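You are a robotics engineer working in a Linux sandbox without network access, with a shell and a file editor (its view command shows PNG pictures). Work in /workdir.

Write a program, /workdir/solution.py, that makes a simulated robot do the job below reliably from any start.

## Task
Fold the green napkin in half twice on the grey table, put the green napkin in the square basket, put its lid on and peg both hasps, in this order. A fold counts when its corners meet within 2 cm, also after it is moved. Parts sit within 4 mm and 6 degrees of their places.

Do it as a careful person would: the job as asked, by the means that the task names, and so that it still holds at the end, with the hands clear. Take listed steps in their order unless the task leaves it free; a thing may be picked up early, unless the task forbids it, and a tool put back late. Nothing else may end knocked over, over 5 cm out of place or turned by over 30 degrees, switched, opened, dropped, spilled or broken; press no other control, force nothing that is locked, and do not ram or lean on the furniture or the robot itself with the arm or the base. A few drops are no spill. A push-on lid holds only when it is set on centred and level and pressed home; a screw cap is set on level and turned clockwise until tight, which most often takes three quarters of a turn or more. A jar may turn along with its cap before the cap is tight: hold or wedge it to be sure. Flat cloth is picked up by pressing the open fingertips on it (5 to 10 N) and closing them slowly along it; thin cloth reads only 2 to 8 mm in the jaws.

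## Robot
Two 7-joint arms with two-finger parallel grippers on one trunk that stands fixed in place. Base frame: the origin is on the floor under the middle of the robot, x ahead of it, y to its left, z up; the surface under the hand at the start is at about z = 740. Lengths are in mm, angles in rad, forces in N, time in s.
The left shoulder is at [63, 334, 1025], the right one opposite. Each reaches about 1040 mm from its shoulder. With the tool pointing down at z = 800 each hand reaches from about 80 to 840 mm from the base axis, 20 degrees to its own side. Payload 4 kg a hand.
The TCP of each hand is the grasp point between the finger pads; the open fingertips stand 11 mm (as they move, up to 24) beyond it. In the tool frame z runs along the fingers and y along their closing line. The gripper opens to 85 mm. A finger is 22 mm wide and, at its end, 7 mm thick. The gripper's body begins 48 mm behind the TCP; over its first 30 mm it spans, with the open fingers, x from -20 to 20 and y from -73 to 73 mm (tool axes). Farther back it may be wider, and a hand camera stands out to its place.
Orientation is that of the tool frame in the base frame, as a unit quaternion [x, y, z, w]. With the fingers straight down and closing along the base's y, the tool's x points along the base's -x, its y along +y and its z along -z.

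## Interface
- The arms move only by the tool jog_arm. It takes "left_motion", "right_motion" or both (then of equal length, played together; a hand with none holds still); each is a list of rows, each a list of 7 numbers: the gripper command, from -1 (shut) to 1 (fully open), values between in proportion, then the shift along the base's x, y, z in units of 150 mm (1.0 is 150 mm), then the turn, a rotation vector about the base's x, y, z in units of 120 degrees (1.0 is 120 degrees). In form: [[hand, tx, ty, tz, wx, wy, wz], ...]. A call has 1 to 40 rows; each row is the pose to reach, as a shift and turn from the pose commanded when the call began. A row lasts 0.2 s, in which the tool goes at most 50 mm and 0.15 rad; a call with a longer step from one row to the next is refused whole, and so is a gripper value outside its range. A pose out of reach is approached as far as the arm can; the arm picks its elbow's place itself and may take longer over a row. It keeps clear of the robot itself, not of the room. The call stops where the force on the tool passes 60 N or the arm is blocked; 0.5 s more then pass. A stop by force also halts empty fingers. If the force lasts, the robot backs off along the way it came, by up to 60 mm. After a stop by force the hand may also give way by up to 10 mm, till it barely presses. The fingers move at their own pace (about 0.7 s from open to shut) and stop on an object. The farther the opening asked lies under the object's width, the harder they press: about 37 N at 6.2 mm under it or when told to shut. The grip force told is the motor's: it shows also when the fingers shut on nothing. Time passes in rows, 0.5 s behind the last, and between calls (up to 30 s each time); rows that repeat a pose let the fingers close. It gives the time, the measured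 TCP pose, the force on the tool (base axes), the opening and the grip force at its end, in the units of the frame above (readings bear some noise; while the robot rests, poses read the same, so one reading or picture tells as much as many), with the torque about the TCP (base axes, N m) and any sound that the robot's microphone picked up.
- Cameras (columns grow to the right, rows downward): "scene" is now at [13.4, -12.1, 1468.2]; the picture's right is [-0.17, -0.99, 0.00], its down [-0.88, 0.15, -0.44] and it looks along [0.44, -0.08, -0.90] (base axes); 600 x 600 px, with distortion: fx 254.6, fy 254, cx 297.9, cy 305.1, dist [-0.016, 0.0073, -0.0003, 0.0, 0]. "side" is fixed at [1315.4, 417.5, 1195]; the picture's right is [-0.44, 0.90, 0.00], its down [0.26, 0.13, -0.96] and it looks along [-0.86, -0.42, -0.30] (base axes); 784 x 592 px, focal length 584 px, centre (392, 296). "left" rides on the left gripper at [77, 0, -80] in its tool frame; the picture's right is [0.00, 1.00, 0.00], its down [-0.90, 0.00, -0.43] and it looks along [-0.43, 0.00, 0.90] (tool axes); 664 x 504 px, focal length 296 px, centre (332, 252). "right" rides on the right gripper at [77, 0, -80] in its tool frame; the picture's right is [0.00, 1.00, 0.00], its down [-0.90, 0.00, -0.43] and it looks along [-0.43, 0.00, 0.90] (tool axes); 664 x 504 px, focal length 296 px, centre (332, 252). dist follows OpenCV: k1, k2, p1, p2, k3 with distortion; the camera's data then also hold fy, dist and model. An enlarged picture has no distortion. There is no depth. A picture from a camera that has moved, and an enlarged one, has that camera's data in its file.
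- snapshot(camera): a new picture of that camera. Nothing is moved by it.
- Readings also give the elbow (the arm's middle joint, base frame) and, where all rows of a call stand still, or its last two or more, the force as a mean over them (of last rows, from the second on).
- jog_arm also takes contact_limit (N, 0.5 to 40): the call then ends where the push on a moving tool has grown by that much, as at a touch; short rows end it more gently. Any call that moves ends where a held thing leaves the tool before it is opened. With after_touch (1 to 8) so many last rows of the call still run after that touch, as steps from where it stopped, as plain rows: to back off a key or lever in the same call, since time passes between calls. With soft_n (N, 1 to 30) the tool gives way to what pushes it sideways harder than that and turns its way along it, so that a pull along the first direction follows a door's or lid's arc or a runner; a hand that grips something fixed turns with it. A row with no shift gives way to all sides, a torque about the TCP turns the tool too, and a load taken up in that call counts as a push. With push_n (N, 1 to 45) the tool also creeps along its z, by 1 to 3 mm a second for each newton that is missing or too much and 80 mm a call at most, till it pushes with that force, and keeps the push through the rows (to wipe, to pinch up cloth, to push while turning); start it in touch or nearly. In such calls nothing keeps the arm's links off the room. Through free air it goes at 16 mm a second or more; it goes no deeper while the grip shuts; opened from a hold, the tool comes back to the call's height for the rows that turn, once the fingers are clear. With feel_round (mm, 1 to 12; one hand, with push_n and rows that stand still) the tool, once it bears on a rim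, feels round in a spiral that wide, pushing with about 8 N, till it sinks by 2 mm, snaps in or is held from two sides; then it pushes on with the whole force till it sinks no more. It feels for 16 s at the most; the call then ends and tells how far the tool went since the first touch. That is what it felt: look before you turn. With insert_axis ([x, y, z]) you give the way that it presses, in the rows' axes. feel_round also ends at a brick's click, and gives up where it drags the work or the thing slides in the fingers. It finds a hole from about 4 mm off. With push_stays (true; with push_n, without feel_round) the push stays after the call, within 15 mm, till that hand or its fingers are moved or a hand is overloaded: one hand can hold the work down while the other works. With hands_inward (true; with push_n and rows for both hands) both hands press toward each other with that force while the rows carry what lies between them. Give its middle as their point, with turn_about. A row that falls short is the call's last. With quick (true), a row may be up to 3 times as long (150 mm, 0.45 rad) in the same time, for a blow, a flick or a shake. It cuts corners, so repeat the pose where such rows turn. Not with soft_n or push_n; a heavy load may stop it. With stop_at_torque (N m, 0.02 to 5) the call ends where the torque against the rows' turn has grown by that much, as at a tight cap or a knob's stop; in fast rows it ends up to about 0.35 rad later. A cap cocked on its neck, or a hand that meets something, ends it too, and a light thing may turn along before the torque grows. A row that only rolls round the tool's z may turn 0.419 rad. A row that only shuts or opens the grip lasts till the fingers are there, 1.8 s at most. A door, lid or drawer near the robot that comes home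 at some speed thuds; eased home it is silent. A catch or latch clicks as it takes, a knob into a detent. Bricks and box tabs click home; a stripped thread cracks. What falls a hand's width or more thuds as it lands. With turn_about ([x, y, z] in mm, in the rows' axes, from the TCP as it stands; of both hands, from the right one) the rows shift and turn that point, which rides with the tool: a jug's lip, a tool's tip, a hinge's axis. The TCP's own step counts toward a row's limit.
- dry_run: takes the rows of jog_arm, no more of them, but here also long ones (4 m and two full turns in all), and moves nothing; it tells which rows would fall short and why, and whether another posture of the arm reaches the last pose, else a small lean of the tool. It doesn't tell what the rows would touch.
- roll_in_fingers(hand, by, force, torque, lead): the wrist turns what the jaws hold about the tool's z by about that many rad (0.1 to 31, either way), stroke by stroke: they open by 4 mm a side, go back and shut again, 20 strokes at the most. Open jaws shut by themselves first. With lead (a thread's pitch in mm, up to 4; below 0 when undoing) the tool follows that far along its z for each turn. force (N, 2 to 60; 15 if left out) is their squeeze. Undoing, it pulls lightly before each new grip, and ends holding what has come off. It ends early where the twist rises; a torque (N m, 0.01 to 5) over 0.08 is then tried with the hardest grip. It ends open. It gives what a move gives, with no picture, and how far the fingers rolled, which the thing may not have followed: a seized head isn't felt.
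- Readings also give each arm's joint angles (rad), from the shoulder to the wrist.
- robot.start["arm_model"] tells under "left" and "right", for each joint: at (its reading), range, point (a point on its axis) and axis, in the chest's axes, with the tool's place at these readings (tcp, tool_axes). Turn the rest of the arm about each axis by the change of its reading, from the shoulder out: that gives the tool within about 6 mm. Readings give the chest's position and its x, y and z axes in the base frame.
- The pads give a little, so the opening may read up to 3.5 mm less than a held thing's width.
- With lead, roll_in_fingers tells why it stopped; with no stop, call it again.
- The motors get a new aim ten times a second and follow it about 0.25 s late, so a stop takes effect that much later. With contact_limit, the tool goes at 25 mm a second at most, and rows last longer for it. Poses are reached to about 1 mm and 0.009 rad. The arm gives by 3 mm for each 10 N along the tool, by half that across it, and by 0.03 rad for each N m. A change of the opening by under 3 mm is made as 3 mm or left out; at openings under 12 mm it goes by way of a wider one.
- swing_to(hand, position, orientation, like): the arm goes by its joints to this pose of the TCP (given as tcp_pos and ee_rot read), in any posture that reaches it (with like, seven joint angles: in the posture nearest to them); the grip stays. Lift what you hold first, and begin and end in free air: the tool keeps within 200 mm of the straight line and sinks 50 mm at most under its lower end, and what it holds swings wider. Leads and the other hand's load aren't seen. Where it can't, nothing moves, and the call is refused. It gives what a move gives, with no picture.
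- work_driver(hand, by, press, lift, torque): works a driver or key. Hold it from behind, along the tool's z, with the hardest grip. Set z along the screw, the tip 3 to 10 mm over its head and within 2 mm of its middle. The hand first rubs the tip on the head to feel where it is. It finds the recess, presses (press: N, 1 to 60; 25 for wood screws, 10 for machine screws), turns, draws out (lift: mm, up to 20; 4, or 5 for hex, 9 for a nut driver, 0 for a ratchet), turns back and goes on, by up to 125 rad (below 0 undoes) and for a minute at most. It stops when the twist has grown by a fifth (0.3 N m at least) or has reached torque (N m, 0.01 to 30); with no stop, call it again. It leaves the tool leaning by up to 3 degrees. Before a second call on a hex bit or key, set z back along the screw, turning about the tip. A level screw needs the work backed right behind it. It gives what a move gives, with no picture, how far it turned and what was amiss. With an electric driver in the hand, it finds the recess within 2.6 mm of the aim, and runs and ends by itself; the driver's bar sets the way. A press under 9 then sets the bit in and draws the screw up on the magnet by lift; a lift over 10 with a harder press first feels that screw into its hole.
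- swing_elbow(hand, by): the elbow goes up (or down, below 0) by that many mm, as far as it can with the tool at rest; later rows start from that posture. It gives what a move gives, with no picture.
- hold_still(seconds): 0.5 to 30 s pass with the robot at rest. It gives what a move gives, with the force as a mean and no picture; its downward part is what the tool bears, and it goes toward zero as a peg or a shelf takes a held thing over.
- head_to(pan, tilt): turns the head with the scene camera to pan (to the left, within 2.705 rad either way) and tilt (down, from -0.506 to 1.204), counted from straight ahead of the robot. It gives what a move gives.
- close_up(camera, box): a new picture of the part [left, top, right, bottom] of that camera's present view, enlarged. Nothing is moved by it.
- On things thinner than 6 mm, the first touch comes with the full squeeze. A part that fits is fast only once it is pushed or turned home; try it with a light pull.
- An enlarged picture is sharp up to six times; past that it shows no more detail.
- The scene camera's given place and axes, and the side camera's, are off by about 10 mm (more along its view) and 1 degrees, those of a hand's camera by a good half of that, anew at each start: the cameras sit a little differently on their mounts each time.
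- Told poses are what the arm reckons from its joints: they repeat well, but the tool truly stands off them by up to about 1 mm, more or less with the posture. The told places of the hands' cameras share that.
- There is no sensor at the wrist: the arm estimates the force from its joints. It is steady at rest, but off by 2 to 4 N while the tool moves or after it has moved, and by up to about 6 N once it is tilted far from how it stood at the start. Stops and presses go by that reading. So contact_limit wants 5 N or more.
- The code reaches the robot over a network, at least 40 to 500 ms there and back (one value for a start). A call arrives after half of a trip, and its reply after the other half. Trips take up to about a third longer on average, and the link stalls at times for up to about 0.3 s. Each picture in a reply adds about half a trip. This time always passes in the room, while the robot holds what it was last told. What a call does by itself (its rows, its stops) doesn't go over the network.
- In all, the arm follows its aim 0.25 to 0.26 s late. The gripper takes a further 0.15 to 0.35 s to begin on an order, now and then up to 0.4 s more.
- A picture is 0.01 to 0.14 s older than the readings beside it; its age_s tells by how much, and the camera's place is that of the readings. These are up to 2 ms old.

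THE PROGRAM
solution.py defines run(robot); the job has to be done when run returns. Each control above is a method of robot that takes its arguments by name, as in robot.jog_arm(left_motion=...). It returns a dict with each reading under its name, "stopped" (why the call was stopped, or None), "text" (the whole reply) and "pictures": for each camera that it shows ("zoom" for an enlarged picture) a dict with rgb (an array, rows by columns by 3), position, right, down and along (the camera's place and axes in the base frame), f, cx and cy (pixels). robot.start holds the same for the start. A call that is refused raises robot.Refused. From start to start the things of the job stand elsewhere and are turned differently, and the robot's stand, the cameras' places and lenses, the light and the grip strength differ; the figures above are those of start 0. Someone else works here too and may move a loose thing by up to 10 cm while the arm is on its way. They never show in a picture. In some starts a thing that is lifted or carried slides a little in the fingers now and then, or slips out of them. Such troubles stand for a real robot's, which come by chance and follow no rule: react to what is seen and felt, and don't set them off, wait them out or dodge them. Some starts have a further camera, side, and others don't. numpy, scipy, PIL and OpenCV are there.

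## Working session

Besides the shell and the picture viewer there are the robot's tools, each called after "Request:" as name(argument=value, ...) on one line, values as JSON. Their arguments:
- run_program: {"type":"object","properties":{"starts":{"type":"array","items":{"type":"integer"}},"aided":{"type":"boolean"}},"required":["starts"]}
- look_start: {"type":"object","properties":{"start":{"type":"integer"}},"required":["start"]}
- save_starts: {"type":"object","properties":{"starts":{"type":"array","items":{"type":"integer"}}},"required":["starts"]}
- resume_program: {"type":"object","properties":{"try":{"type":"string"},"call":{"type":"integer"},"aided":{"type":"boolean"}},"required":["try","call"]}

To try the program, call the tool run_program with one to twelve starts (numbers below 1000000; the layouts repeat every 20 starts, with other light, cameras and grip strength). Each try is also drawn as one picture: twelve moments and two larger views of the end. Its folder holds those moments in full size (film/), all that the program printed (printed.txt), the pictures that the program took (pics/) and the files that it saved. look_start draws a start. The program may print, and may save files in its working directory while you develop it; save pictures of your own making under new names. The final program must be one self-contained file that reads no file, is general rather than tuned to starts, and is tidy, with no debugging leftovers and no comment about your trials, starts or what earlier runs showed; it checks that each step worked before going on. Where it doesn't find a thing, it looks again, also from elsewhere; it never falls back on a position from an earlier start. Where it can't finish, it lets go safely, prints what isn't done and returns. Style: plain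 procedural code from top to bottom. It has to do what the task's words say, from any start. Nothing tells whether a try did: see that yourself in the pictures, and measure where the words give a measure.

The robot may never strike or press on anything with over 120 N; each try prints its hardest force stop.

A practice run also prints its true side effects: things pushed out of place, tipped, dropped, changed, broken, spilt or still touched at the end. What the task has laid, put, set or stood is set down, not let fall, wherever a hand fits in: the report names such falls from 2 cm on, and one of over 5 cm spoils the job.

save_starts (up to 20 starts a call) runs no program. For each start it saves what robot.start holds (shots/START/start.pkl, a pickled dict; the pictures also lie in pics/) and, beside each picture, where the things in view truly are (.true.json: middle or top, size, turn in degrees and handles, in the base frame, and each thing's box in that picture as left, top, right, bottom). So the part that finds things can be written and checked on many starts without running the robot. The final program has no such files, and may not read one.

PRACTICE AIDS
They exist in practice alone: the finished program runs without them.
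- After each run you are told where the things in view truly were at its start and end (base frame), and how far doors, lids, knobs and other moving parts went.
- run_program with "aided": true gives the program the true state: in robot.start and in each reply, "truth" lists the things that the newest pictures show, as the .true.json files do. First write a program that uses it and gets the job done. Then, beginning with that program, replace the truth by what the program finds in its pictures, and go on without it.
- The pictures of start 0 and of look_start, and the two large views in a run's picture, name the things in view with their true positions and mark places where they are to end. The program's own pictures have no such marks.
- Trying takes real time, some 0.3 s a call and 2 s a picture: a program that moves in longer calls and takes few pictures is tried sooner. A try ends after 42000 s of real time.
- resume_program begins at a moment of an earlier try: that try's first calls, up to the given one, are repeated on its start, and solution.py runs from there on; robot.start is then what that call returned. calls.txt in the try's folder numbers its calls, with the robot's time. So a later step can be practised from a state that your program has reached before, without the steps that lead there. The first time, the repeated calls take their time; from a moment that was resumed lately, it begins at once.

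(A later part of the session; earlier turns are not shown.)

View /workdir/v/a.png

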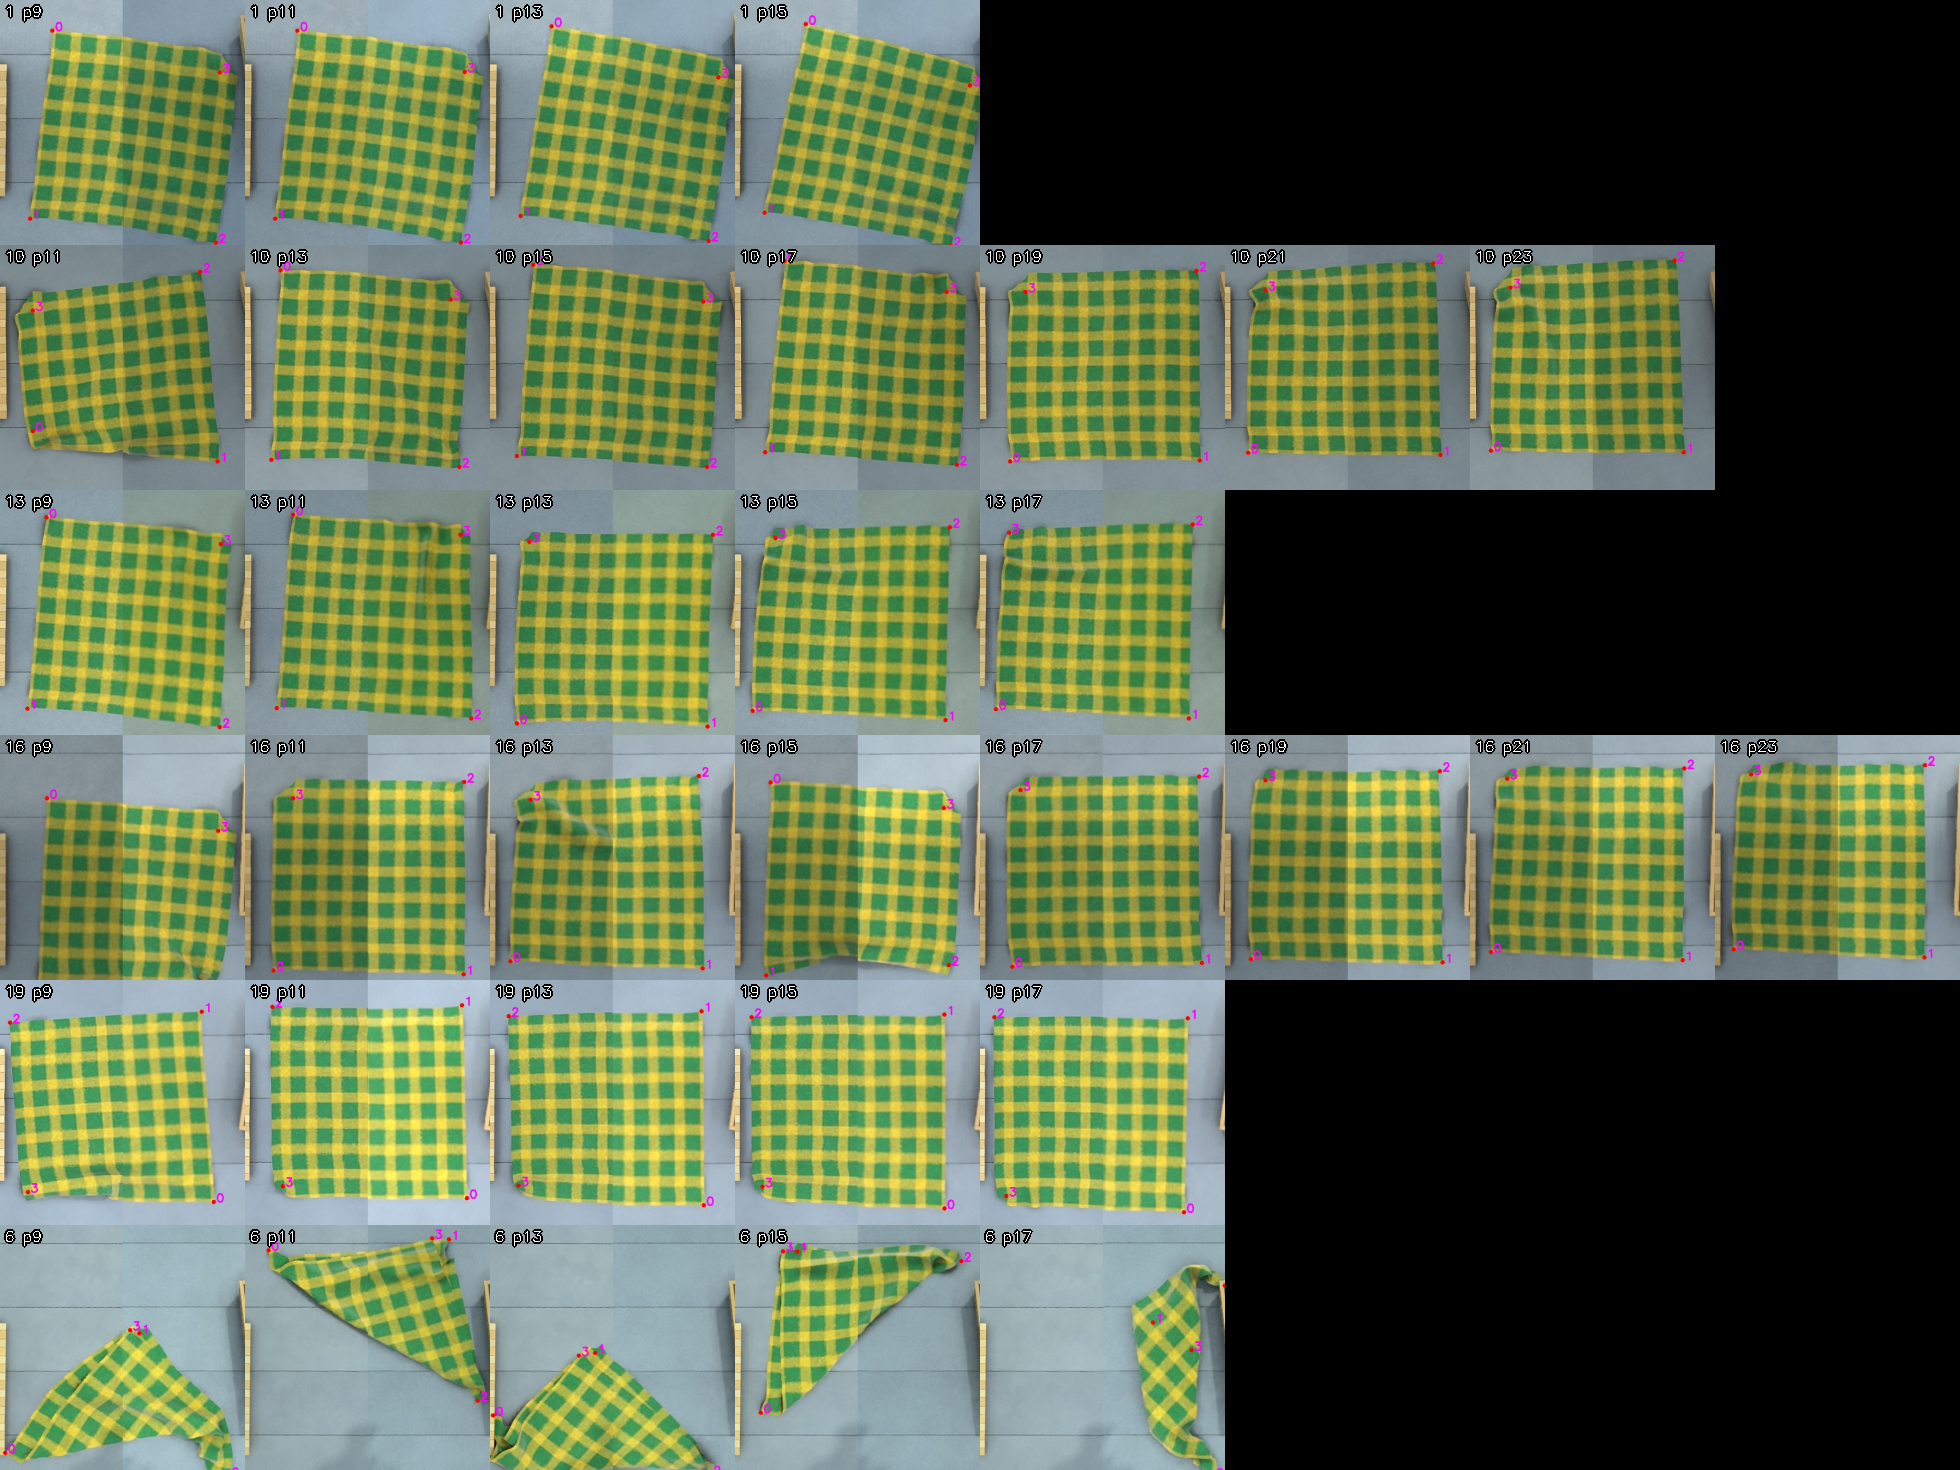

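```bash
cd /workdir && ls src tools runs | head -150 && wc -l src/*.py && cat src/lib3.py
```

```text
runs:
002_start0
003_start0
003_start3
003_start9
004_start0
004_start1
004_start10
004_start11
004_start2
004_start3
004_start4
004_start5
004_start6
004_start7
004_start8
004_start9
005_start0
005_start1
005_start10
005_start11
005_start13
005_start15
005_start3
005_start4
005_start6
005_start7
005_start8
005_start9
006_start0
006_start11
006_start12
006_start14
006_start15
006_start16
006_start17
006_start19
006_start2
006_start4
006_start5
006_start7
007_start0
007_start1
007_start10
007_start12
007_start13
007_start16
007_start19
007_start3
007_start4
007_start6
007_start8
007_start9
008_start0
009_start0
010_start0
011_start0
012_start0
013_start0
014_start0
015_start0
016_start0
017_start0
018_start0
019_start0
020_start0
021_start0
022_start0
022_start1
022_start10
022_start12
022_start13
022_start16
022_start19
022_start3
022_start4
022_start6
022_start8
022_start9
024_start13
024_start26
024_start29
024_start33
024_start46
024_start49
024_start6
024_start66
024_start69
024_start86
024_start89
024_start9
025_start0
025_start1
025_start10
025_start12
025_start13
025_start16
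025_start19
025_start3
025_start4
025_start6
025_start8
025_start9
026_start3
027_start8
028_start0
028_start1
028_start10
028_start12
028_start13
028_start16
028_start19
028_start3
028_start4
028_start6
028_start8
028_start9
029_start0
029_start1
029_start10
029_start12
029_start13
029_start16
029_start19
029_start3
029_start4
029_start6
029_start8
029_start9
030_start0
030_start1
030_start10
030_start12
030_start13
030_start16
030_start19
030_start3
030_start4
030_start6
030_start8
030_start9

src:
cals.py
chain.py
chain2.py
cloth.py
cloth2.py
cloth3.py
cloth4.py
     1 src/cals.py
    55 src/chain.py
    52 src/chain2.py
   173 src/cloth.py
   275 src/cloth2.py
   287 src/cloth3.py
   286 src/cloth4.py
    28 src/dbg.py
    30 src/exp1.py
    63 src/exp10.py
    63 src/exp11.py
    74 src/exp12.py
    37 src/exp13.py
    37 src/exp14.py
    25 src/exp15.py
    45 src/exp16.py
    65 src/exp2.py
    80 src/exp3.py
    82 src/exp4.py
    71 src/exp5.py
    22 src/exp6.py
    31 src/exp7.py
    44 src/exp8.py
    35 src/exp9.py
    87 src/lib0.py
   151 src/lib1.py
   154 src/lib2.py
   154 src/lib3.py
  2507 total
import re
import time
import cv2
import numpy as np
from scipy.optimize import least_squares
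from scipy.spatial.transform import Rotation

HANDS = ("left", "right")
SIDE = {"left": 1, "right": -1}
SHOULDER = {"left": np.array([60.0, 335.0, 1025.0]), "right": np.array([60.0, -335.0, 1025.0])}
TABLE_Z = 740.0
UP = np.array([0.0, 0.0, 1.0])
TIP = 24.3
now = {}
grip = {"left": 85.0, "right": 85.0}

def note(reply):
    now.update({k: v for k, v in reply.items() if k != "pictures"})
    return reply

def where(hand):
    return np.array(now[hand + "_tcp_pos"], float)

def facing(hand):
    return Rotation.from_quat(now[hand + "_ee_rot"])

def gap(hand):
    return now[hand + "_gripper_width"]

def at(xy, z):
    return np.array([xy[0], xy[1], z], float)

def unit(angle):
    return np.array([np.cos(angle), np.sin(angle)])

def heading(v):
    return np.arctan2(v[1], v[0])

def nearest(angle, to, period):
    return to + (angle - to + period / 2) % period - period / 2

def tool(yaw, lean=(0, 0)):
    """Fingers down, the camera toward yaw, the wrist leaning by lean (rad along x and y)."""
    return Rotation.from_rotvec([-lean[1], lean[0], 0]) * Rotation.from_euler("xz", [np.pi, yaw])

def bearing(hand, xy):
    return heading(np.asarray(xy)[:2] - SHOULDER[hand][:2])

def reaches(hand, pos, rot):
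    return 272 < np.linalg.norm(pos - 309.5 * rot.apply(UP) - SHOULDER[hand]) < 718

def play(robot, tracks, regardless=False, **options):
    """Sends rows of (position, orientation, opening) for one hand or both, in as many calls as they need."""
    while True:
        jump = max(max(np.linalg.norm(t[0][0] - where(h)) / 49, (t[0][1] * facing(h).inv()).magnitude() / 0.145) for h, t in tracks.items())
        lead = np.arange(1, np.ceil(jump)) / np.ceil(jump)
        tracks = {h: [(where(h) + s * (t[0][0] - where(h)), Rotation.from_rotvec(s * (t[0][1] * facing(h).inv()).as_rotvec()) * facing(h), t[0][2]) for s in lead] + t
                  for h, t in tracks.items()}
        turned = np.max([[(rot * facing(h).inv()).magnitude() for _, rot, _ in t[:40]] for h, t in tracks.items()], axis=0)
        count = np.argmax(np.r_[turned > 2.8, True])
        motions = {h + "_motion": [[float(np.clip(width / 42.5 - 1, -1, 1)), *((pos - where(h)) / 150).tolist(),
                                    *((rot * facing(h).inv()).as_rotvec() / np.radians(120)).tolist()]
                                   for pos, rot, width in t[:count]] for h, t in tracks.items()}
        reply = note(robot.jog_arm(**motions, **options))
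        grip.update({h: t[count - 1][2] for h, t in tracks.items()})
        if reply["stopped"]:
            log('stopped', reply['stopped'][:110])
            if not (regardless and "left the tool" in reply["stopped"]):
                return reply
            count = int(re.search(r"row (\d+)", reply["stopped"])[1])
            reply = dict(reply, stopped=None)
        tracks = {h: t[count:] for h, t in tracks.items()}
        if not any(tracks.values()):
            return reply

def move(robot, speed=230.0, **goals):
    """goals: hand=[(pos, rot or None, width or None), ...]"""
    options = {k: goals.pop(k) for k in list(goals) if k not in HANDS}
    state = {h: (where(h), facing(h), grip[h]) for h in goals}
    tracks = {h: [] for h in goals}
    for leg in range(len(next(iter(goals.values())))):
        ends, turns, rows = {}, {}, 1
        for h in goals:
            goal = list(goals[h][leg]) + [None, None]
            ends[h] = tuple(state[h][i] if goal[i] is None else goal[i] for i in range(3))
            middle = tool(bearing(h, (state[h][0] + ends[h][0]) / 2))
            turns[h] = middle, (state[h][1] * middle.inv()).as_rotvec(), (ends[h][1] * middle.inv()).as_rotvec()
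            rows = max(rows, np.linalg.norm(ends[h][0] - state[h][0]) / (0.2 * speed), np.linalg.norm(turns[h][2] - turns[h][1]) / 0.135)
        rows = int(np.ceil(rows))
        for h in goals:
            middle, a, b = turns[h]
            for s in np.arange(1, rows + 1) / rows:
                tracks[h].append((state[h][0] + s * (ends[h][0] - state[h][0]), Rotation.from_rotvec(a + s * (b - a)) * middle, ends[h][2]))
            state[h] = ends[h]
    reply = play(robot, tracks, **options)
    for h in goals:
        e = np.linalg.norm(where(h) - state[h][0]), (facing(h) * state[h][1].inv()).magnitude()
        if not reply['stopped'] and (e[0] > 6 or e[1] > 0.04) and 'push_n' not in options: log('SHORT', h, np.round(e, 2), state[h][0].round(), now[h + '_joint angles'])
    return reply

def stand(robot, hand, pos, rot):
    like = [-SIDE[hand] * bearing(hand, pos), 0.4, 0, 1.5, 0, 1.25, 0]
    note(robot.swing_to(hand=hand, position=list(map(float, pos)), orientation=rot.as_quat().tolist(), like=like))

def project(pic, points):
    d = np.asarray(points, float) - pic["position"]
    depth = d @ pic["along"]
    return np.stack([pic["cx"] + pic["f"] * (d @ pic["right"]) / depth, pic["cy"] + pic["f"] * (d @ pic["down"]) / depth], -1)

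def top_view(pic, centre, half, z=TABLE_Z + 1, step=1.0):
    """rows along x, columns along y"""
    a = np.arange(-half, half + step / 2, step)
    x, y = np.meshgrid(centre[0] + a, centre[1] + a, indexing="ij")
    uv = project(pic, np.stack([x, y, np.full_like(x, z)], -1)).astype(np.float32)
    return cv2.remap(pic["rgb"], uv[..., 0] - 0.5, uv[..., 1] - 0.5, cv2.INTER_LINEAR)

camera_error = {"left": np.zeros(6), "right": np.zeros(6)}

def corrected(pic, error):
    """The picture with its camera shifted (mm) and turned (rad) in its own axes."""
    axes = np.array([pic["right"], pic["down"], pic["along"]]).T
    right, down, along = (axes @ Rotation.from_rotvec(error[3:]).as_matrix()).T
    return dict(pic, position=pic["position"] + axes @ error[:3], right=right, down=down, along=along)

def on_plane(pic, uv, z):
    rays = np.outer(uv[:, 0] - pic["cx"], pic["right"]) + np.outer(uv[:, 1] - pic["cy"], pic["down"]) + pic["f"] * np.asarray(pic["along"])
    return (pic["position"] + rays * ((z - pic["position"][2]) / rays[:, 2])[:, None])[:, :2]

def mount_error(pics, centre, z):
    sift = cv2.SIFT_create(1500, contrastThreshold=0.01)
    found = []
    for pic in pics:
        keys, looks = sift.detectAndCompute(cv2.cvtColor(top_view(pic, centre, 200, z, 0.8), cv2.COLOR_RGB2GRAY), None)
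        xy = (np.array([k.pt[::-1] for k in keys]) - 0.25) * 0.8 - 200 + centre
        uv = project(pic, np.c_[xy, np.full(len(xy), z)])
        seen = (uv > 8).all(1) & (uv < (656, 295)).all(1)
        found.append((uv[seen], xy[seen], looks[seen]))
    pairs = []
    for i in range(len(pics)):
        for j in range(i):
            best = cv2.BFMatcher().knnMatch(found[i][2], found[j][2], k=2)
            a, b = np.array([(p.queryIdx, p.trainIdx) for p, q in best if p.distance < 0.75 * q.distance], int).reshape(-1, 2).T
            near = np.linalg.norm(found[i][1][a] - found[j][1][b], axis=1) < 45
            pairs.append((i, j, found[i][0][a[near]], found[j][0][b[near]]))

    def misses(error):
        cams = [corrected(pic, error) for pic in pics]
        return np.concatenate([(on_plane(cams[i], a, z) - on_plane(cams[j], b, z)).ravel() for i, j, a, b in pairs])

    error = np.zeros(6)
    for scale in (6, 2, 0.5):
        error = least_squares(misses, error, loss="cauchy", f_scale=scale, x_scale=[1, 1, 1, .003, .003, .003]).x
    r = np.linalg.norm(misses(error).reshape(-1, 2), axis=1)
    return error, (r < 1.5).sum(), len(r)
```

```bash
cd /workdir && cat src/dbg.py src/cloth4.py
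```

```text
LAYOUTS = {0: [413, -354, 1079, 376, 18, 1059], 1: [478, -259, 996, 441, 132, 1071], 2: [470, -561, 1019, 376, 0, 1042], 3: [498, -382, 1021, 535, 97, 1003], 4: [519, -430, 1044, 454, 75, 1024], 5: [508, -530, 1034, 376, 10, 992], 6: [480, -518, 1078, 374, 41, 1059], 7: [492, -569, 1017, 376, -10, 1035], 8: [461, -473, 1084, 375, 21, 1009], 9: [420, -345, 1087, 541, 48, 1092], 10: [500, -373, 1010, 455, 67, 1073], 11: [472, -270, 1027, 520, 159, 1024], 12: [496, -223, 1001, 525, 142, 1033], 13: [472, -344, 1054, 375, 28, 1035], 14: [469, -370, 1079, 376, 27, 1017], 15: [434, -327, 1078, 376, 18, 1005], 16: [490, -236, 993, 502, 209, 1035], 17: [462, -286, 1014, 436, 146, 1094], 18: [486, -243, 1025, 436, 145, 1094], 19: [407, -477, 1099, 543, -27, 1060]}
LOG = open('log.txt', 'w')
def log(*a):
    print(*a, file=LOG, flush=True)
def layout_of(robot):
    v = np.array(list(robot.start['right_tcp_pos']) + list(robot.start['left_tcp_pos']))
    return min(LAYOUTS, key=lambda k: np.abs(v - LAYOUTS[k]).sum())
def P(*a): return np.array(a, float)
def tr(reply=None, name="green napkin"):
    for t in (reply or now).get('truth', []):
        if t['name'] == name: return t
def rep(tag, hands=HANDS):
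    log(tag, 't=%.1f' % now['t'], 'wall=%.0f' % (time.time() - T0), ' | '.join('%s %s F%s w%.1f g%.0f q3 %.1f q7 %.1f' % (h[0], now[h+'_tcp_pos'], np.round(now[h+'_contact_force']).astype(int).tolist(), now[h+'_gripper_width'], now[h+'_grasp_force'], now[h+'_joint angles'][2], now[h+'_joint angles'][6]) for h in hands))
def trs(name): return [t for t in now.get('truth', []) if t['name'] == name]
T0 = time.time()
NPIC = [0]
def snap(robot, cam, box=None, tag=''):
    import pickle
    r = note(robot.close_up(camera=cam, box=box) if box else robot.snapshot(camera=cam))
    t = tr(r)
    pic = r['pictures']['zoom' if box else cam]
    NPIC[0] += 1
    name = 'p%02d_%s_%s' % (NPIC[0], cam, tag)
    cv2.imwrite(name + '.jpg', pic['rgb'][..., ::-1], [1, 96])
    pickle.dump(({k: v for k, v in pic.items() if k != 'rgb'}, dict(now)), open(name + '.pkl', 'wb'))
    log('   ', name, *([np.array(t['own_corners'], int).tolist(), t['lies_open'], t['top_z']] if t else []))
    return pic
NAPKIN = 358.0
VIEW = 330

def photo(robot, hand, tag=''):
    return corrected(snap(robot, hand, tag=tag), camera_error[hand])

def square(centre, yaw, long, wide):
    return np.array([centre + a * long / 2 * unit(yaw) + b * wide / 2 * unit(yaw + np.pi / 2) for a, b in ((1, 1), (1, -1), (-1, -1), (-1, 1))])

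def paint(shape, polygons):
    mask = np.zeros(shape, np.uint8)
    for p in polygons:
        cv2.fillConvexPoly(mask, cv2.convexHull(np.round(np.asarray(p)[:, ::-1]).astype(np.int32)), 1)
    return mask

def disc(radius):
    return cv2.getStructuringElement(cv2.MORPH_ELLIPSE, (2 * radius + 1, 2 * radius + 1))

def outlines(things):
    return [square(c, yaw, *size) for c, yaw in things for size in ((236, 236), (304, 44))]

def tints(view):
    """Red and blue against green, with the table's grey as 1."""
    rgb = cv2.GaussianBlur(view.astype(np.float32), (0, 0), 1) + 3
    red, blue = rgb[..., 0] / rgb[..., 1], rgb[..., 2] / rgb[..., 1]
    grey = (rgb[..., 1] > 70) & (np.abs(red - 0.93) < 0.2) & (np.abs(blue - 1.05) < 0.2)
    return red / np.median(red[grey]), blue / np.median(blue[grey]), rgb[..., 1]

def cloth_in(pic, centre, things):
    red, blue, light = tints(top_view(pic, centre, VIEW))
    coloured = (np.minimum(red, blue) < 0.68) & (blue < 0.93) & (light > 20)
    hidden = [np.r_[p, on_plane(pic, project(pic, np.c_[p, np.full(4, top)]), TABLE_Z)] for thing, top in things for p in outlines([thing])]
    coloured &= cv2.dilate(paint(red.shape, [p - centre + VIEW for p in hidden]), disc(3)) == 0
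    green = cv2.morphologyEx((coloured & (red < 0.8)).astype(np.uint8), cv2.MORPH_OPEN, disc(1))
    return coloured & (cv2.dilate(green, disc(26)) > 0)

def survey(robot, y, things, tag='top'):
    centre = np.array([480.0, y])
    move(robot, **{h: [(at(centre + (0, SIDE[h] * 130), 1050), tool(SIDE[h] * np.pi / 2), 50)] for h in HANDS})
    left, right = (cloth_in(photo(robot, h, tag), centre, things) for h in HANDS)
    mask = cv2.morphologyEx(np.c_[right[:, :VIEW], left[:, VIEW:]].astype(np.uint8), cv2.MORPH_OPEN, disc(1))
    rim = max(cv2.findContours(mask, cv2.RETR_EXTERNAL, cv2.CHAIN_APPROX_NONE)[0], key=cv2.contourArea)
    return rim[:, 0, ::-1] + centre - VIEW

def area(rim):
    return cv2.contourArea(rim.astype(np.float32))

def raster(rim, origin, yaw, size, polygons=()):
    """The outline filled in, rows along yaw, with origin in the middle."""
    axes = np.array([unit(yaw), unit(yaw + np.pi / 2)]).T
    mask = np.zeros((2 * size + 1, 2 * size + 1), np.uint8)
    cv2.fillPoly(mask, [np.round(((rim - origin) @ axes + size)[:, ::-1]).astype(np.int32)], 1)
    return mask, paint(mask.shape, [(p - origin) @ axes + size for p in polygons]), axes

def pose(hand, tip, yaw, lean=(0, 0)):
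    """The pose with the shut fingertips at tip, leaning further only as far as the arm's reach needs."""
    wrist = tip - (TIP + 309.5) * tool(yaw, lean).apply(UP) - SHOULDER[hand]
    away = unit(heading(wrist)) * (1 if np.linalg.norm(wrist) < 500 else -1)
    for extra in np.arange(0, 1.2, 0.03):
        rot = tool(yaw, lean + extra * away)
        if reaches(hand, tip - TIP * rot.apply(UP), rot):
            break
    return tip - TIP * rot.apply(UP), rot

def tip_of(hand):
    return where(hand) + TIP * facing(hand).apply(UP)

def hold_between(left, right, inward=()):
    """Two fingertip places as their middle, span and line (from right to left)."""
    return dict(middle=(left + right) / 2, span=np.linalg.norm(left - right), line=nearest(heading(left - right), np.pi / 2, 2 * np.pi), inward=inward, hands=HANDS)

def pair(hold, z, lean=(0, 0), width=None, **changes):
    hold = dict(dict(splay=0.03, across=False), **{**hold, **changes})
    along = unit(hold["line"])
    yaw = {h: hold["line"] + (-np.pi / 2 if hold["across"] else np.pi * ((h == "right") != (h in hold["inward"]))) for h in HANDS}
    return {h: pose(h, at(hold["middle"] + SIDE[h] * hold["span"] / 2 * along, z), yaw[h], lean + SIDE[h] * hold["splay"] * along) + (width,) for h in hold["hands"]}

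def carry(robot, poses, **options):
    return move(robot, regardless=True, **{h: [p[h] for p in poses] for h in poses[0]}, **options)

def bring(robot, hold, z, middle, line, top):
    """Lifts the held cloth from z to top while it turns and goes to its new place."""
    steps = [dict(middle=hold["middle"] + s * (middle - hold["middle"]), line=hold["line"] + s * (line - hold["line"])) for s in (0.25, 0.5, 0.75, 1)]
    reply = carry(robot, [pair(hold, z + (top - z) * rise, **step) for step, rise in zip(steps, (0.4, 0.75, 1, 1))])
    hold.update(steps[-1])
    return reply

def stroke(robot, hold, rows, **options):
    """Both hands alike: rows of a shift from where they stand and an opening."""
    return play(robot, {h: [(where(h) + shift, facing(h), width) for shift, width in rows] for h in hold["hands"]}, regardless=True, **options)

def pinch(robot, hold, width, direct=False, plough=(0, 0), lean=(0, 0), push=9):
    """Presses the open fingertips on the cloth, gathers a ridge between them and takes hold of it."""
    shorter = 57.15 - np.sqrt(57.15 ** 2 - (width / 2 - 5) ** 2)
    if carry(robot, [pair(hold, 830, lean, width), pair(hold, TABLE_Z + 4 - shorter + width / 2 * np.linalg.norm(lean), lean, width)])["stopped"]:
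        return False
    widths = np.r_[[width] * 4, np.linspace(width, 14, int((width - 14) / 6) + 1), [7, 0, 0, 0] if direct else []]
    stroke(robot, hold, [(at(plough, 0) * (width - max(w, 4)) / 2, w) for w in widths], push_n=push); rep('gathered')
    hold["middle"] = hold["middle"] + np.array(plough) * (width - max(widths[-1], 4)) / 2
    if not direct:
        stroke(robot, hold, [(8 * UP, 17)])
        stroke(robot, hold, [(0 * UP, 0)])
    if max(map(gap, hold["hands"])) > 9:
        note(robot.hold_still(seconds=1))
    rep('PINCH')
    return min(map(gap, hold["hands"])) > 1.3

def let_go(robot, hold):
    move(robot, **{h: [(at(where(h), TABLE_Z + TIP + 18), tool(heading(facing(h).apply([1, 0, 0])))), (None, None, 50), (None,), (at(where(h), 880),)] for h in hold["hands"]})

def inside(rim, point):
    return cv2.pointPolygonTest(rim.astype(np.float32), tuple(map(float, point)), True)

def sides_of(rim, last_way):
    """Pairs of the outline's tips with the way out across them, the likeliest edge of the napkin first."""
    tips = cv2.approxPolyDP(cv2.convexHull(rim.astype(np.float32)), 8, True)[:, 0]
    sides = []
    for i, j in zip(*np.triu_indices(len(tips), 1)):
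        a, b = sorted((tips[i], tips[j]), key=lambda p: -p[1])
        length = np.linalg.norm(a - b)
        way = unit(heading(a - b) + np.pi / 2)
        way *= np.sign(way @ (a - rim.mean(0)))
        bulge = ((rim - a) @ way).max()
        dent = -min(0, *(inside(rim, p) for p in np.linspace(a, b, 12)))
        crooked = [np.mean([abs(inside(rim, tip - s * way)) for s in (25, 50, 75, 100, 125)]) for tip in (a, b)]
        score = min(length, NAPKIN - 20) - 1.2 * bulge - 0.6 * dent - 1.5 * np.minimum(crooked, 25).sum() + DICE.normal(0, 6)
        score = a @ unit(0.95) + b @ unit(-0.95) if last_way is None else score - 70 * (way @ last_way > 0.8)
        if 150 < length < NAPKIN + 25:
            sides.append((score, a, b, way, max(crooked) + bulge < 14))
    return [side[1:] for side in sorted(sides, key=lambda side: -side[0])]

def pinch_spots(rim, line, footprint, things, near):
    """For each hand the places that it reaches with both fingers on the cloth and clear of other things."""
    mask, blocked, axes = raster(rim, rim.mean(0), line, 300, outlines(things))
    fits = cv2.erode(mask, np.ones(footprint, np.uint8)) > cv2.dilate(blocked, np.ones((51, 125), np.uint8))
    spots = rim.mean(0) + (np.argwhere(fits) - 300) @ axes.T
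    return {h: spots[(spots[:, 0] > near + 32) & (np.abs(np.linalg.norm(spots - SHOULDER[h][:2], axis=1) - 488) < 224)] for h in HANDS}

def closest(points, to):
    return points[np.argmin(np.linalg.norm(points - to, axis=1))] if len(points) else np.full(2, np.inf)

def edge_hold(rim, last_way, things, near):
    """Where to pinch the two ends of an edge, and whether that edge will face ahead or back."""
    for a, b, way, clean in sides_of(rim, last_way):
        spots = pinch_spots(rim, heading(a - b), (27, 75) if clean else (17, 65), things, near)
        for tips in sorted([(a, b), (b, a)], key=lambda t: (t[1] - t[0]) @ (0.6 * np.sign(way[1]), 1)):
            found = [closest(spots[h], tip) for h, tip in zip(HANDS, tips)]
            if np.linalg.norm(np.subtract(found, tips), axis=1).max() < 105:
                hold = hold_between(*found)
                hold["inward"] = [h for h, p in zip(HANDS, found) if np.pi / 2 + SIDE[h] * (hold["line"] - np.pi / 2 - bearing(h, p)) > 2.7]
                if hold["span"] > (190 if hold["inward"] else 130) and np.sin(hold["line"]) > -0.35:
                    return hold, np.sign(way @ unit(hold["line"] - np.pi / 2))
    return None, 0

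def tip_hold(rim, things, near):
    """Where one hand can pinch an outlying tip of the cloth."""
    spots = pinch_spots(rim, np.pi / 2, (17, 65), things, near)
    way = unit(DICE.uniform(-np.pi, np.pi))
    for hand in HANDS[::1 if rim.mean(0)[1] + 100 * way[1] > 0 else -1]:
        if len(spots[hand]):
            spot = spots[hand][np.argmax(spots[hand] @ way)]
            return dict(middle=spot, span=0, line=np.pi / 2, inward=(), hands=(hand,)), np.sign(way[0])
    return None, 0

def spread(robot, hold, ahead, lane, near):
    """Lifts the napkin by an edge, pulls that taut and draws it out flat on the table."""
    log('HOLD', {k: np.round(v, 2).tolist() if k not in ('inward', 'hands') else v for k, v in hold.items()}, ahead)
    for idle in set(HANDS) - set(hold["hands"]):
        move(robot, **{idle: [(np.array([480, lane + SIDE[idle] * 350, 1050]),)]})
    if not pinch(robot, hold, 50):
        return let_go(robot, hold)
    start, end = (235, 635) if ahead > 0 else (max(near + 495, 780), max(near + 95, 355))
    hold["span"] *= 0.98
    carry(robot, [pair(hold, 800)])
    bring(robot, hold, 800, np.array([start, lane]), np.pi / 2, 1090); rep('up')
    if hold["hands"] == HANDS:
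        carry(robot, [pair(hold, 1090, span=345)], contact_limit=5); rep('stretch')
        hold["span"] = np.linalg.norm(tip_of("left") - tip_of("right")) - 5; log('span %.0f' % hold['span'])
    path = ((start + ahead * 45, 1055), (start + ahead * 125, 1010), (end, 770), (end, 760), (end - ahead * 18, 745))
    carry(robot, [pair(hold, z, middle=np.array([x, lane])) for x, z in path], speed=200); rep('laid')
    rows = [(0, 0)] * 3 + [(w / 2, w) for w in (14, 23, 32, 41, 50)] + [(40, 50), (55, 50), (70, 50)]
    stroke(robot, hold, [(np.array([ahead * x, 0, 0]), w) for x, w in rows], push_n=6)
    stroke(robot, hold, [(25 * UP, 50), (60 * UP, 50)])

def edge_line(rim, a, b):
    """A point and the direction of the rim's straight edge that runs from near a to near b."""
    along = (b - a) / np.linalg.norm(b - a)
    d = rim - a
    near = rim[(d @ along > 25) & ((rim - b) @ along < -25) & (np.abs(d @ [-along[1], along[0]]) < 25)]
    if len(near) < 20:
        return a, along
    vx, vy, x, y = cv2.fitLine(near.astype(np.float32), cv2.DIST_HUBER, 1, 0.01, 0.01).ravel()
    return np.array([x, y]), np.array([vx, vy])

def crossing(a, b):
    return a[0] + a[1] * np.linalg.solve(np.c_[a[1], -b[1]], b[0] - a[0])[0]

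def corners_of(rim):
    """The corners of the four-sided outline: far left, far right, near right, near left."""
    centre, size, angle = cv2.minAreaRect(rim.astype(np.float32))
    yaw = nearest(np.radians(angle), 0, np.pi / 2)
    box = square(np.array(centre), yaw, *(size if abs(np.cos(yaw - np.radians(angle))) > 0.5 else size[::-1]))
    edges = [edge_line(rim, box[i - 1], box[i]) for i in range(4)]
    return np.array([crossing(edges[i], edges[(i + 1) % 4]) for i in range(4)])

def misfit(rim, long, wide):
    """How far the outline is from a rectangle of this size: in its sides' lengths, along them and at its corners."""
    c = corners_of(rim)
    sizes = np.linalg.norm(c - np.roll(c, 1, 0), axis=1) - (long, wide, long, wide)
    stray = max(abs(inside(rim, p)) for i in range(4) for p in np.linspace(c[i - 1], c[i], 21)[3:-3])
    ears = [-inside(rim, p) for p in c]
    log('MISFIT', sizes.round(), 'stray %.1f' % stray, 'ears', np.round(ears), 'area %.3f' % (area(rim) / long / wide), c.round().tolist())
    return np.abs(sizes).max(), stray, max(ears)

def ears_of(rim):
    """For each corner how much of it is turned under, its tip as it would lie and the way in from there."""
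    c = corners_of(rim)
    ears = []
    for i in range(4):
        ways = [unit(heading(c[j] - c[i])) for j in (i - 1, (i + 1) % 4)]
        tip = crossing(*(edge_line(rim, c[i], c[i] + 115 * way) for way in ways))
        ears.append((-inside(rim, tip), tip, heading(ways[0] + ways[1])))
    log('EARS', [round(e[0]) for e in ears])
    return ears

def turn_out(robot, size, tip, way, lane):
    """Creases a curled corner along its diagonal, which springs it open, and smooths it again."""
    hand = "left" if tip[1] > lane else "right"
    hold = dict(middle=tip + (size + 8) * unit(way), span=0, line=nearest(way, bearing(hand, tip), np.pi), inward=("right",), hands=(hand,))
    hold['splay'] = 0
    pinch(robot, hold, 50)
    carry(robot, [pair(hold, 766, splay=0), pair(hold, 745, splay=0)])
    stroke(robot, hold, [(0 * UP, w) for w in (0, 0, 0, 14, 23, 32, 41, 50, 50)], push_n=6)
    move(robot, **{hand: [(where(hand) + 60 * UP,), (at((480, lane + SIDE[hand] * 130), 950),)]})

def middle_hold(corners, insets, inward=()):
    left, right = (corners[0] + corners[3]) / 2, (corners[1] + corners[2]) / 2
    along = unit(heading(left - right))
    return hold_between(left - insets[0] * along, right + insets[1] * along, inward)

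def set_free(robot, hands):
    back = {h: where(h) - 45 * facing(h).apply(UP) for h in hands}
    move(robot, speed=120, **{h: [(None, None, 22), (None,), (back[h],), pose(h, tip_of(h) - 45 * facing(h).apply(UP) + 50 * UP, heading(facing(h).apply([1, 0, 0])))] for h in hands})

def lay(robot, hold, end, line, way, run, top, tag):
    """Lifts till the layers hang together and draws them out on the table."""
    see(robot, tag + 'shut')
    carry(robot, [pair(hold, 770), pair(hold, 840)])
    bring(robot, hold, 840, end - run * way, line, top)
    hold['span'] += 2
    see(robot, tag + 'hang')
    path = ((run - 25, top - 52, 0), (run - 90, top - 62, 0.1), (100, 825, 0.27), (0, 753, 0.45))
    carry(robot, [pair(hold, z, lean * way, middle=end - back * way) for back, z, lean in path], speed=200); see(robot, tag + 'laid')

def roll(robot, hand, centre, out, into, radius, tilt, angles, sign=1):
    """Carries the held end of the crease round its middle, over the cloth."""
    out, into = at(out, 0), at(into, 0)
    rows = []
    for a in angles:
        ray, level = (np.cos(a) * out + np.sin(a) * (np.cos(t) * into + np.sin(t) * UP) for t in (tilt, min(tilt, 0.7)))
        down = 0.48 * into - UP
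        down -= (down @ level) * level
        down /= np.linalg.norm(down)
        rot = Rotation.from_matrix(np.c_[sign * level, np.cross(down, sign * level), down])
        tip = at(centre, 786) + radius * ray + 33 * down
        rows.append((tip - TIP * down, rot))
    return move(robot, regardless=True, speed=V.get('speed', 200), **{hand: rows})

def scoop(robot, hold, inward, depth, lean):
    """With the wrists leaning outward, the outer fingers run in under the edge and raise it against the inner ones."""
    def rows(width):
        tilt = lean or np.arcsin(min(0.55, 7 / max(width, 1)))
        shorter = 57.15 - np.sqrt(57.15 ** 2 - (width / 2 - 5) ** 2)
        z = TABLE_Z + (width / 2 + 7) * np.sin(tilt) - shorter * np.cos(tilt)
        return pair(hold, z, -tilt * inward, middle=hold["middle"] + (depth - width / 2 * np.cos(tilt) + shorter * np.sin(tilt)) * inward)
    widest = depth + 14
    first = rows(widest)
    if carry(robot, [{h: (first[h][0] + z * UP, first[h][1], widest) for h in HANDS} for z in (70, 4)])["stopped"]:
        return False
    widths = np.r_[[widest] * 4, np.linspace(widest, 8, int((widest - 8) / 4) + 1), 4, 0, 0, 0]
    play(robot, {h: [(rows(max(w, 4))[h][0] - first[h][0] + where(h), rows(max(w, 4))[h][1], ahead) for w, ahead in zip(widths, np.r_[widths[1:], 0])] for h in HANDS}, regardless=True, push_n=8)
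    hold["middle"] = hold["middle"] + (depth - 2) * inward
    if max(map(gap, HANDS)) > 9:
        note(robot.hold_still(seconds=1))
    rep('SCOOP')
    return min(map(gap, HANDS)) > 1.3
```

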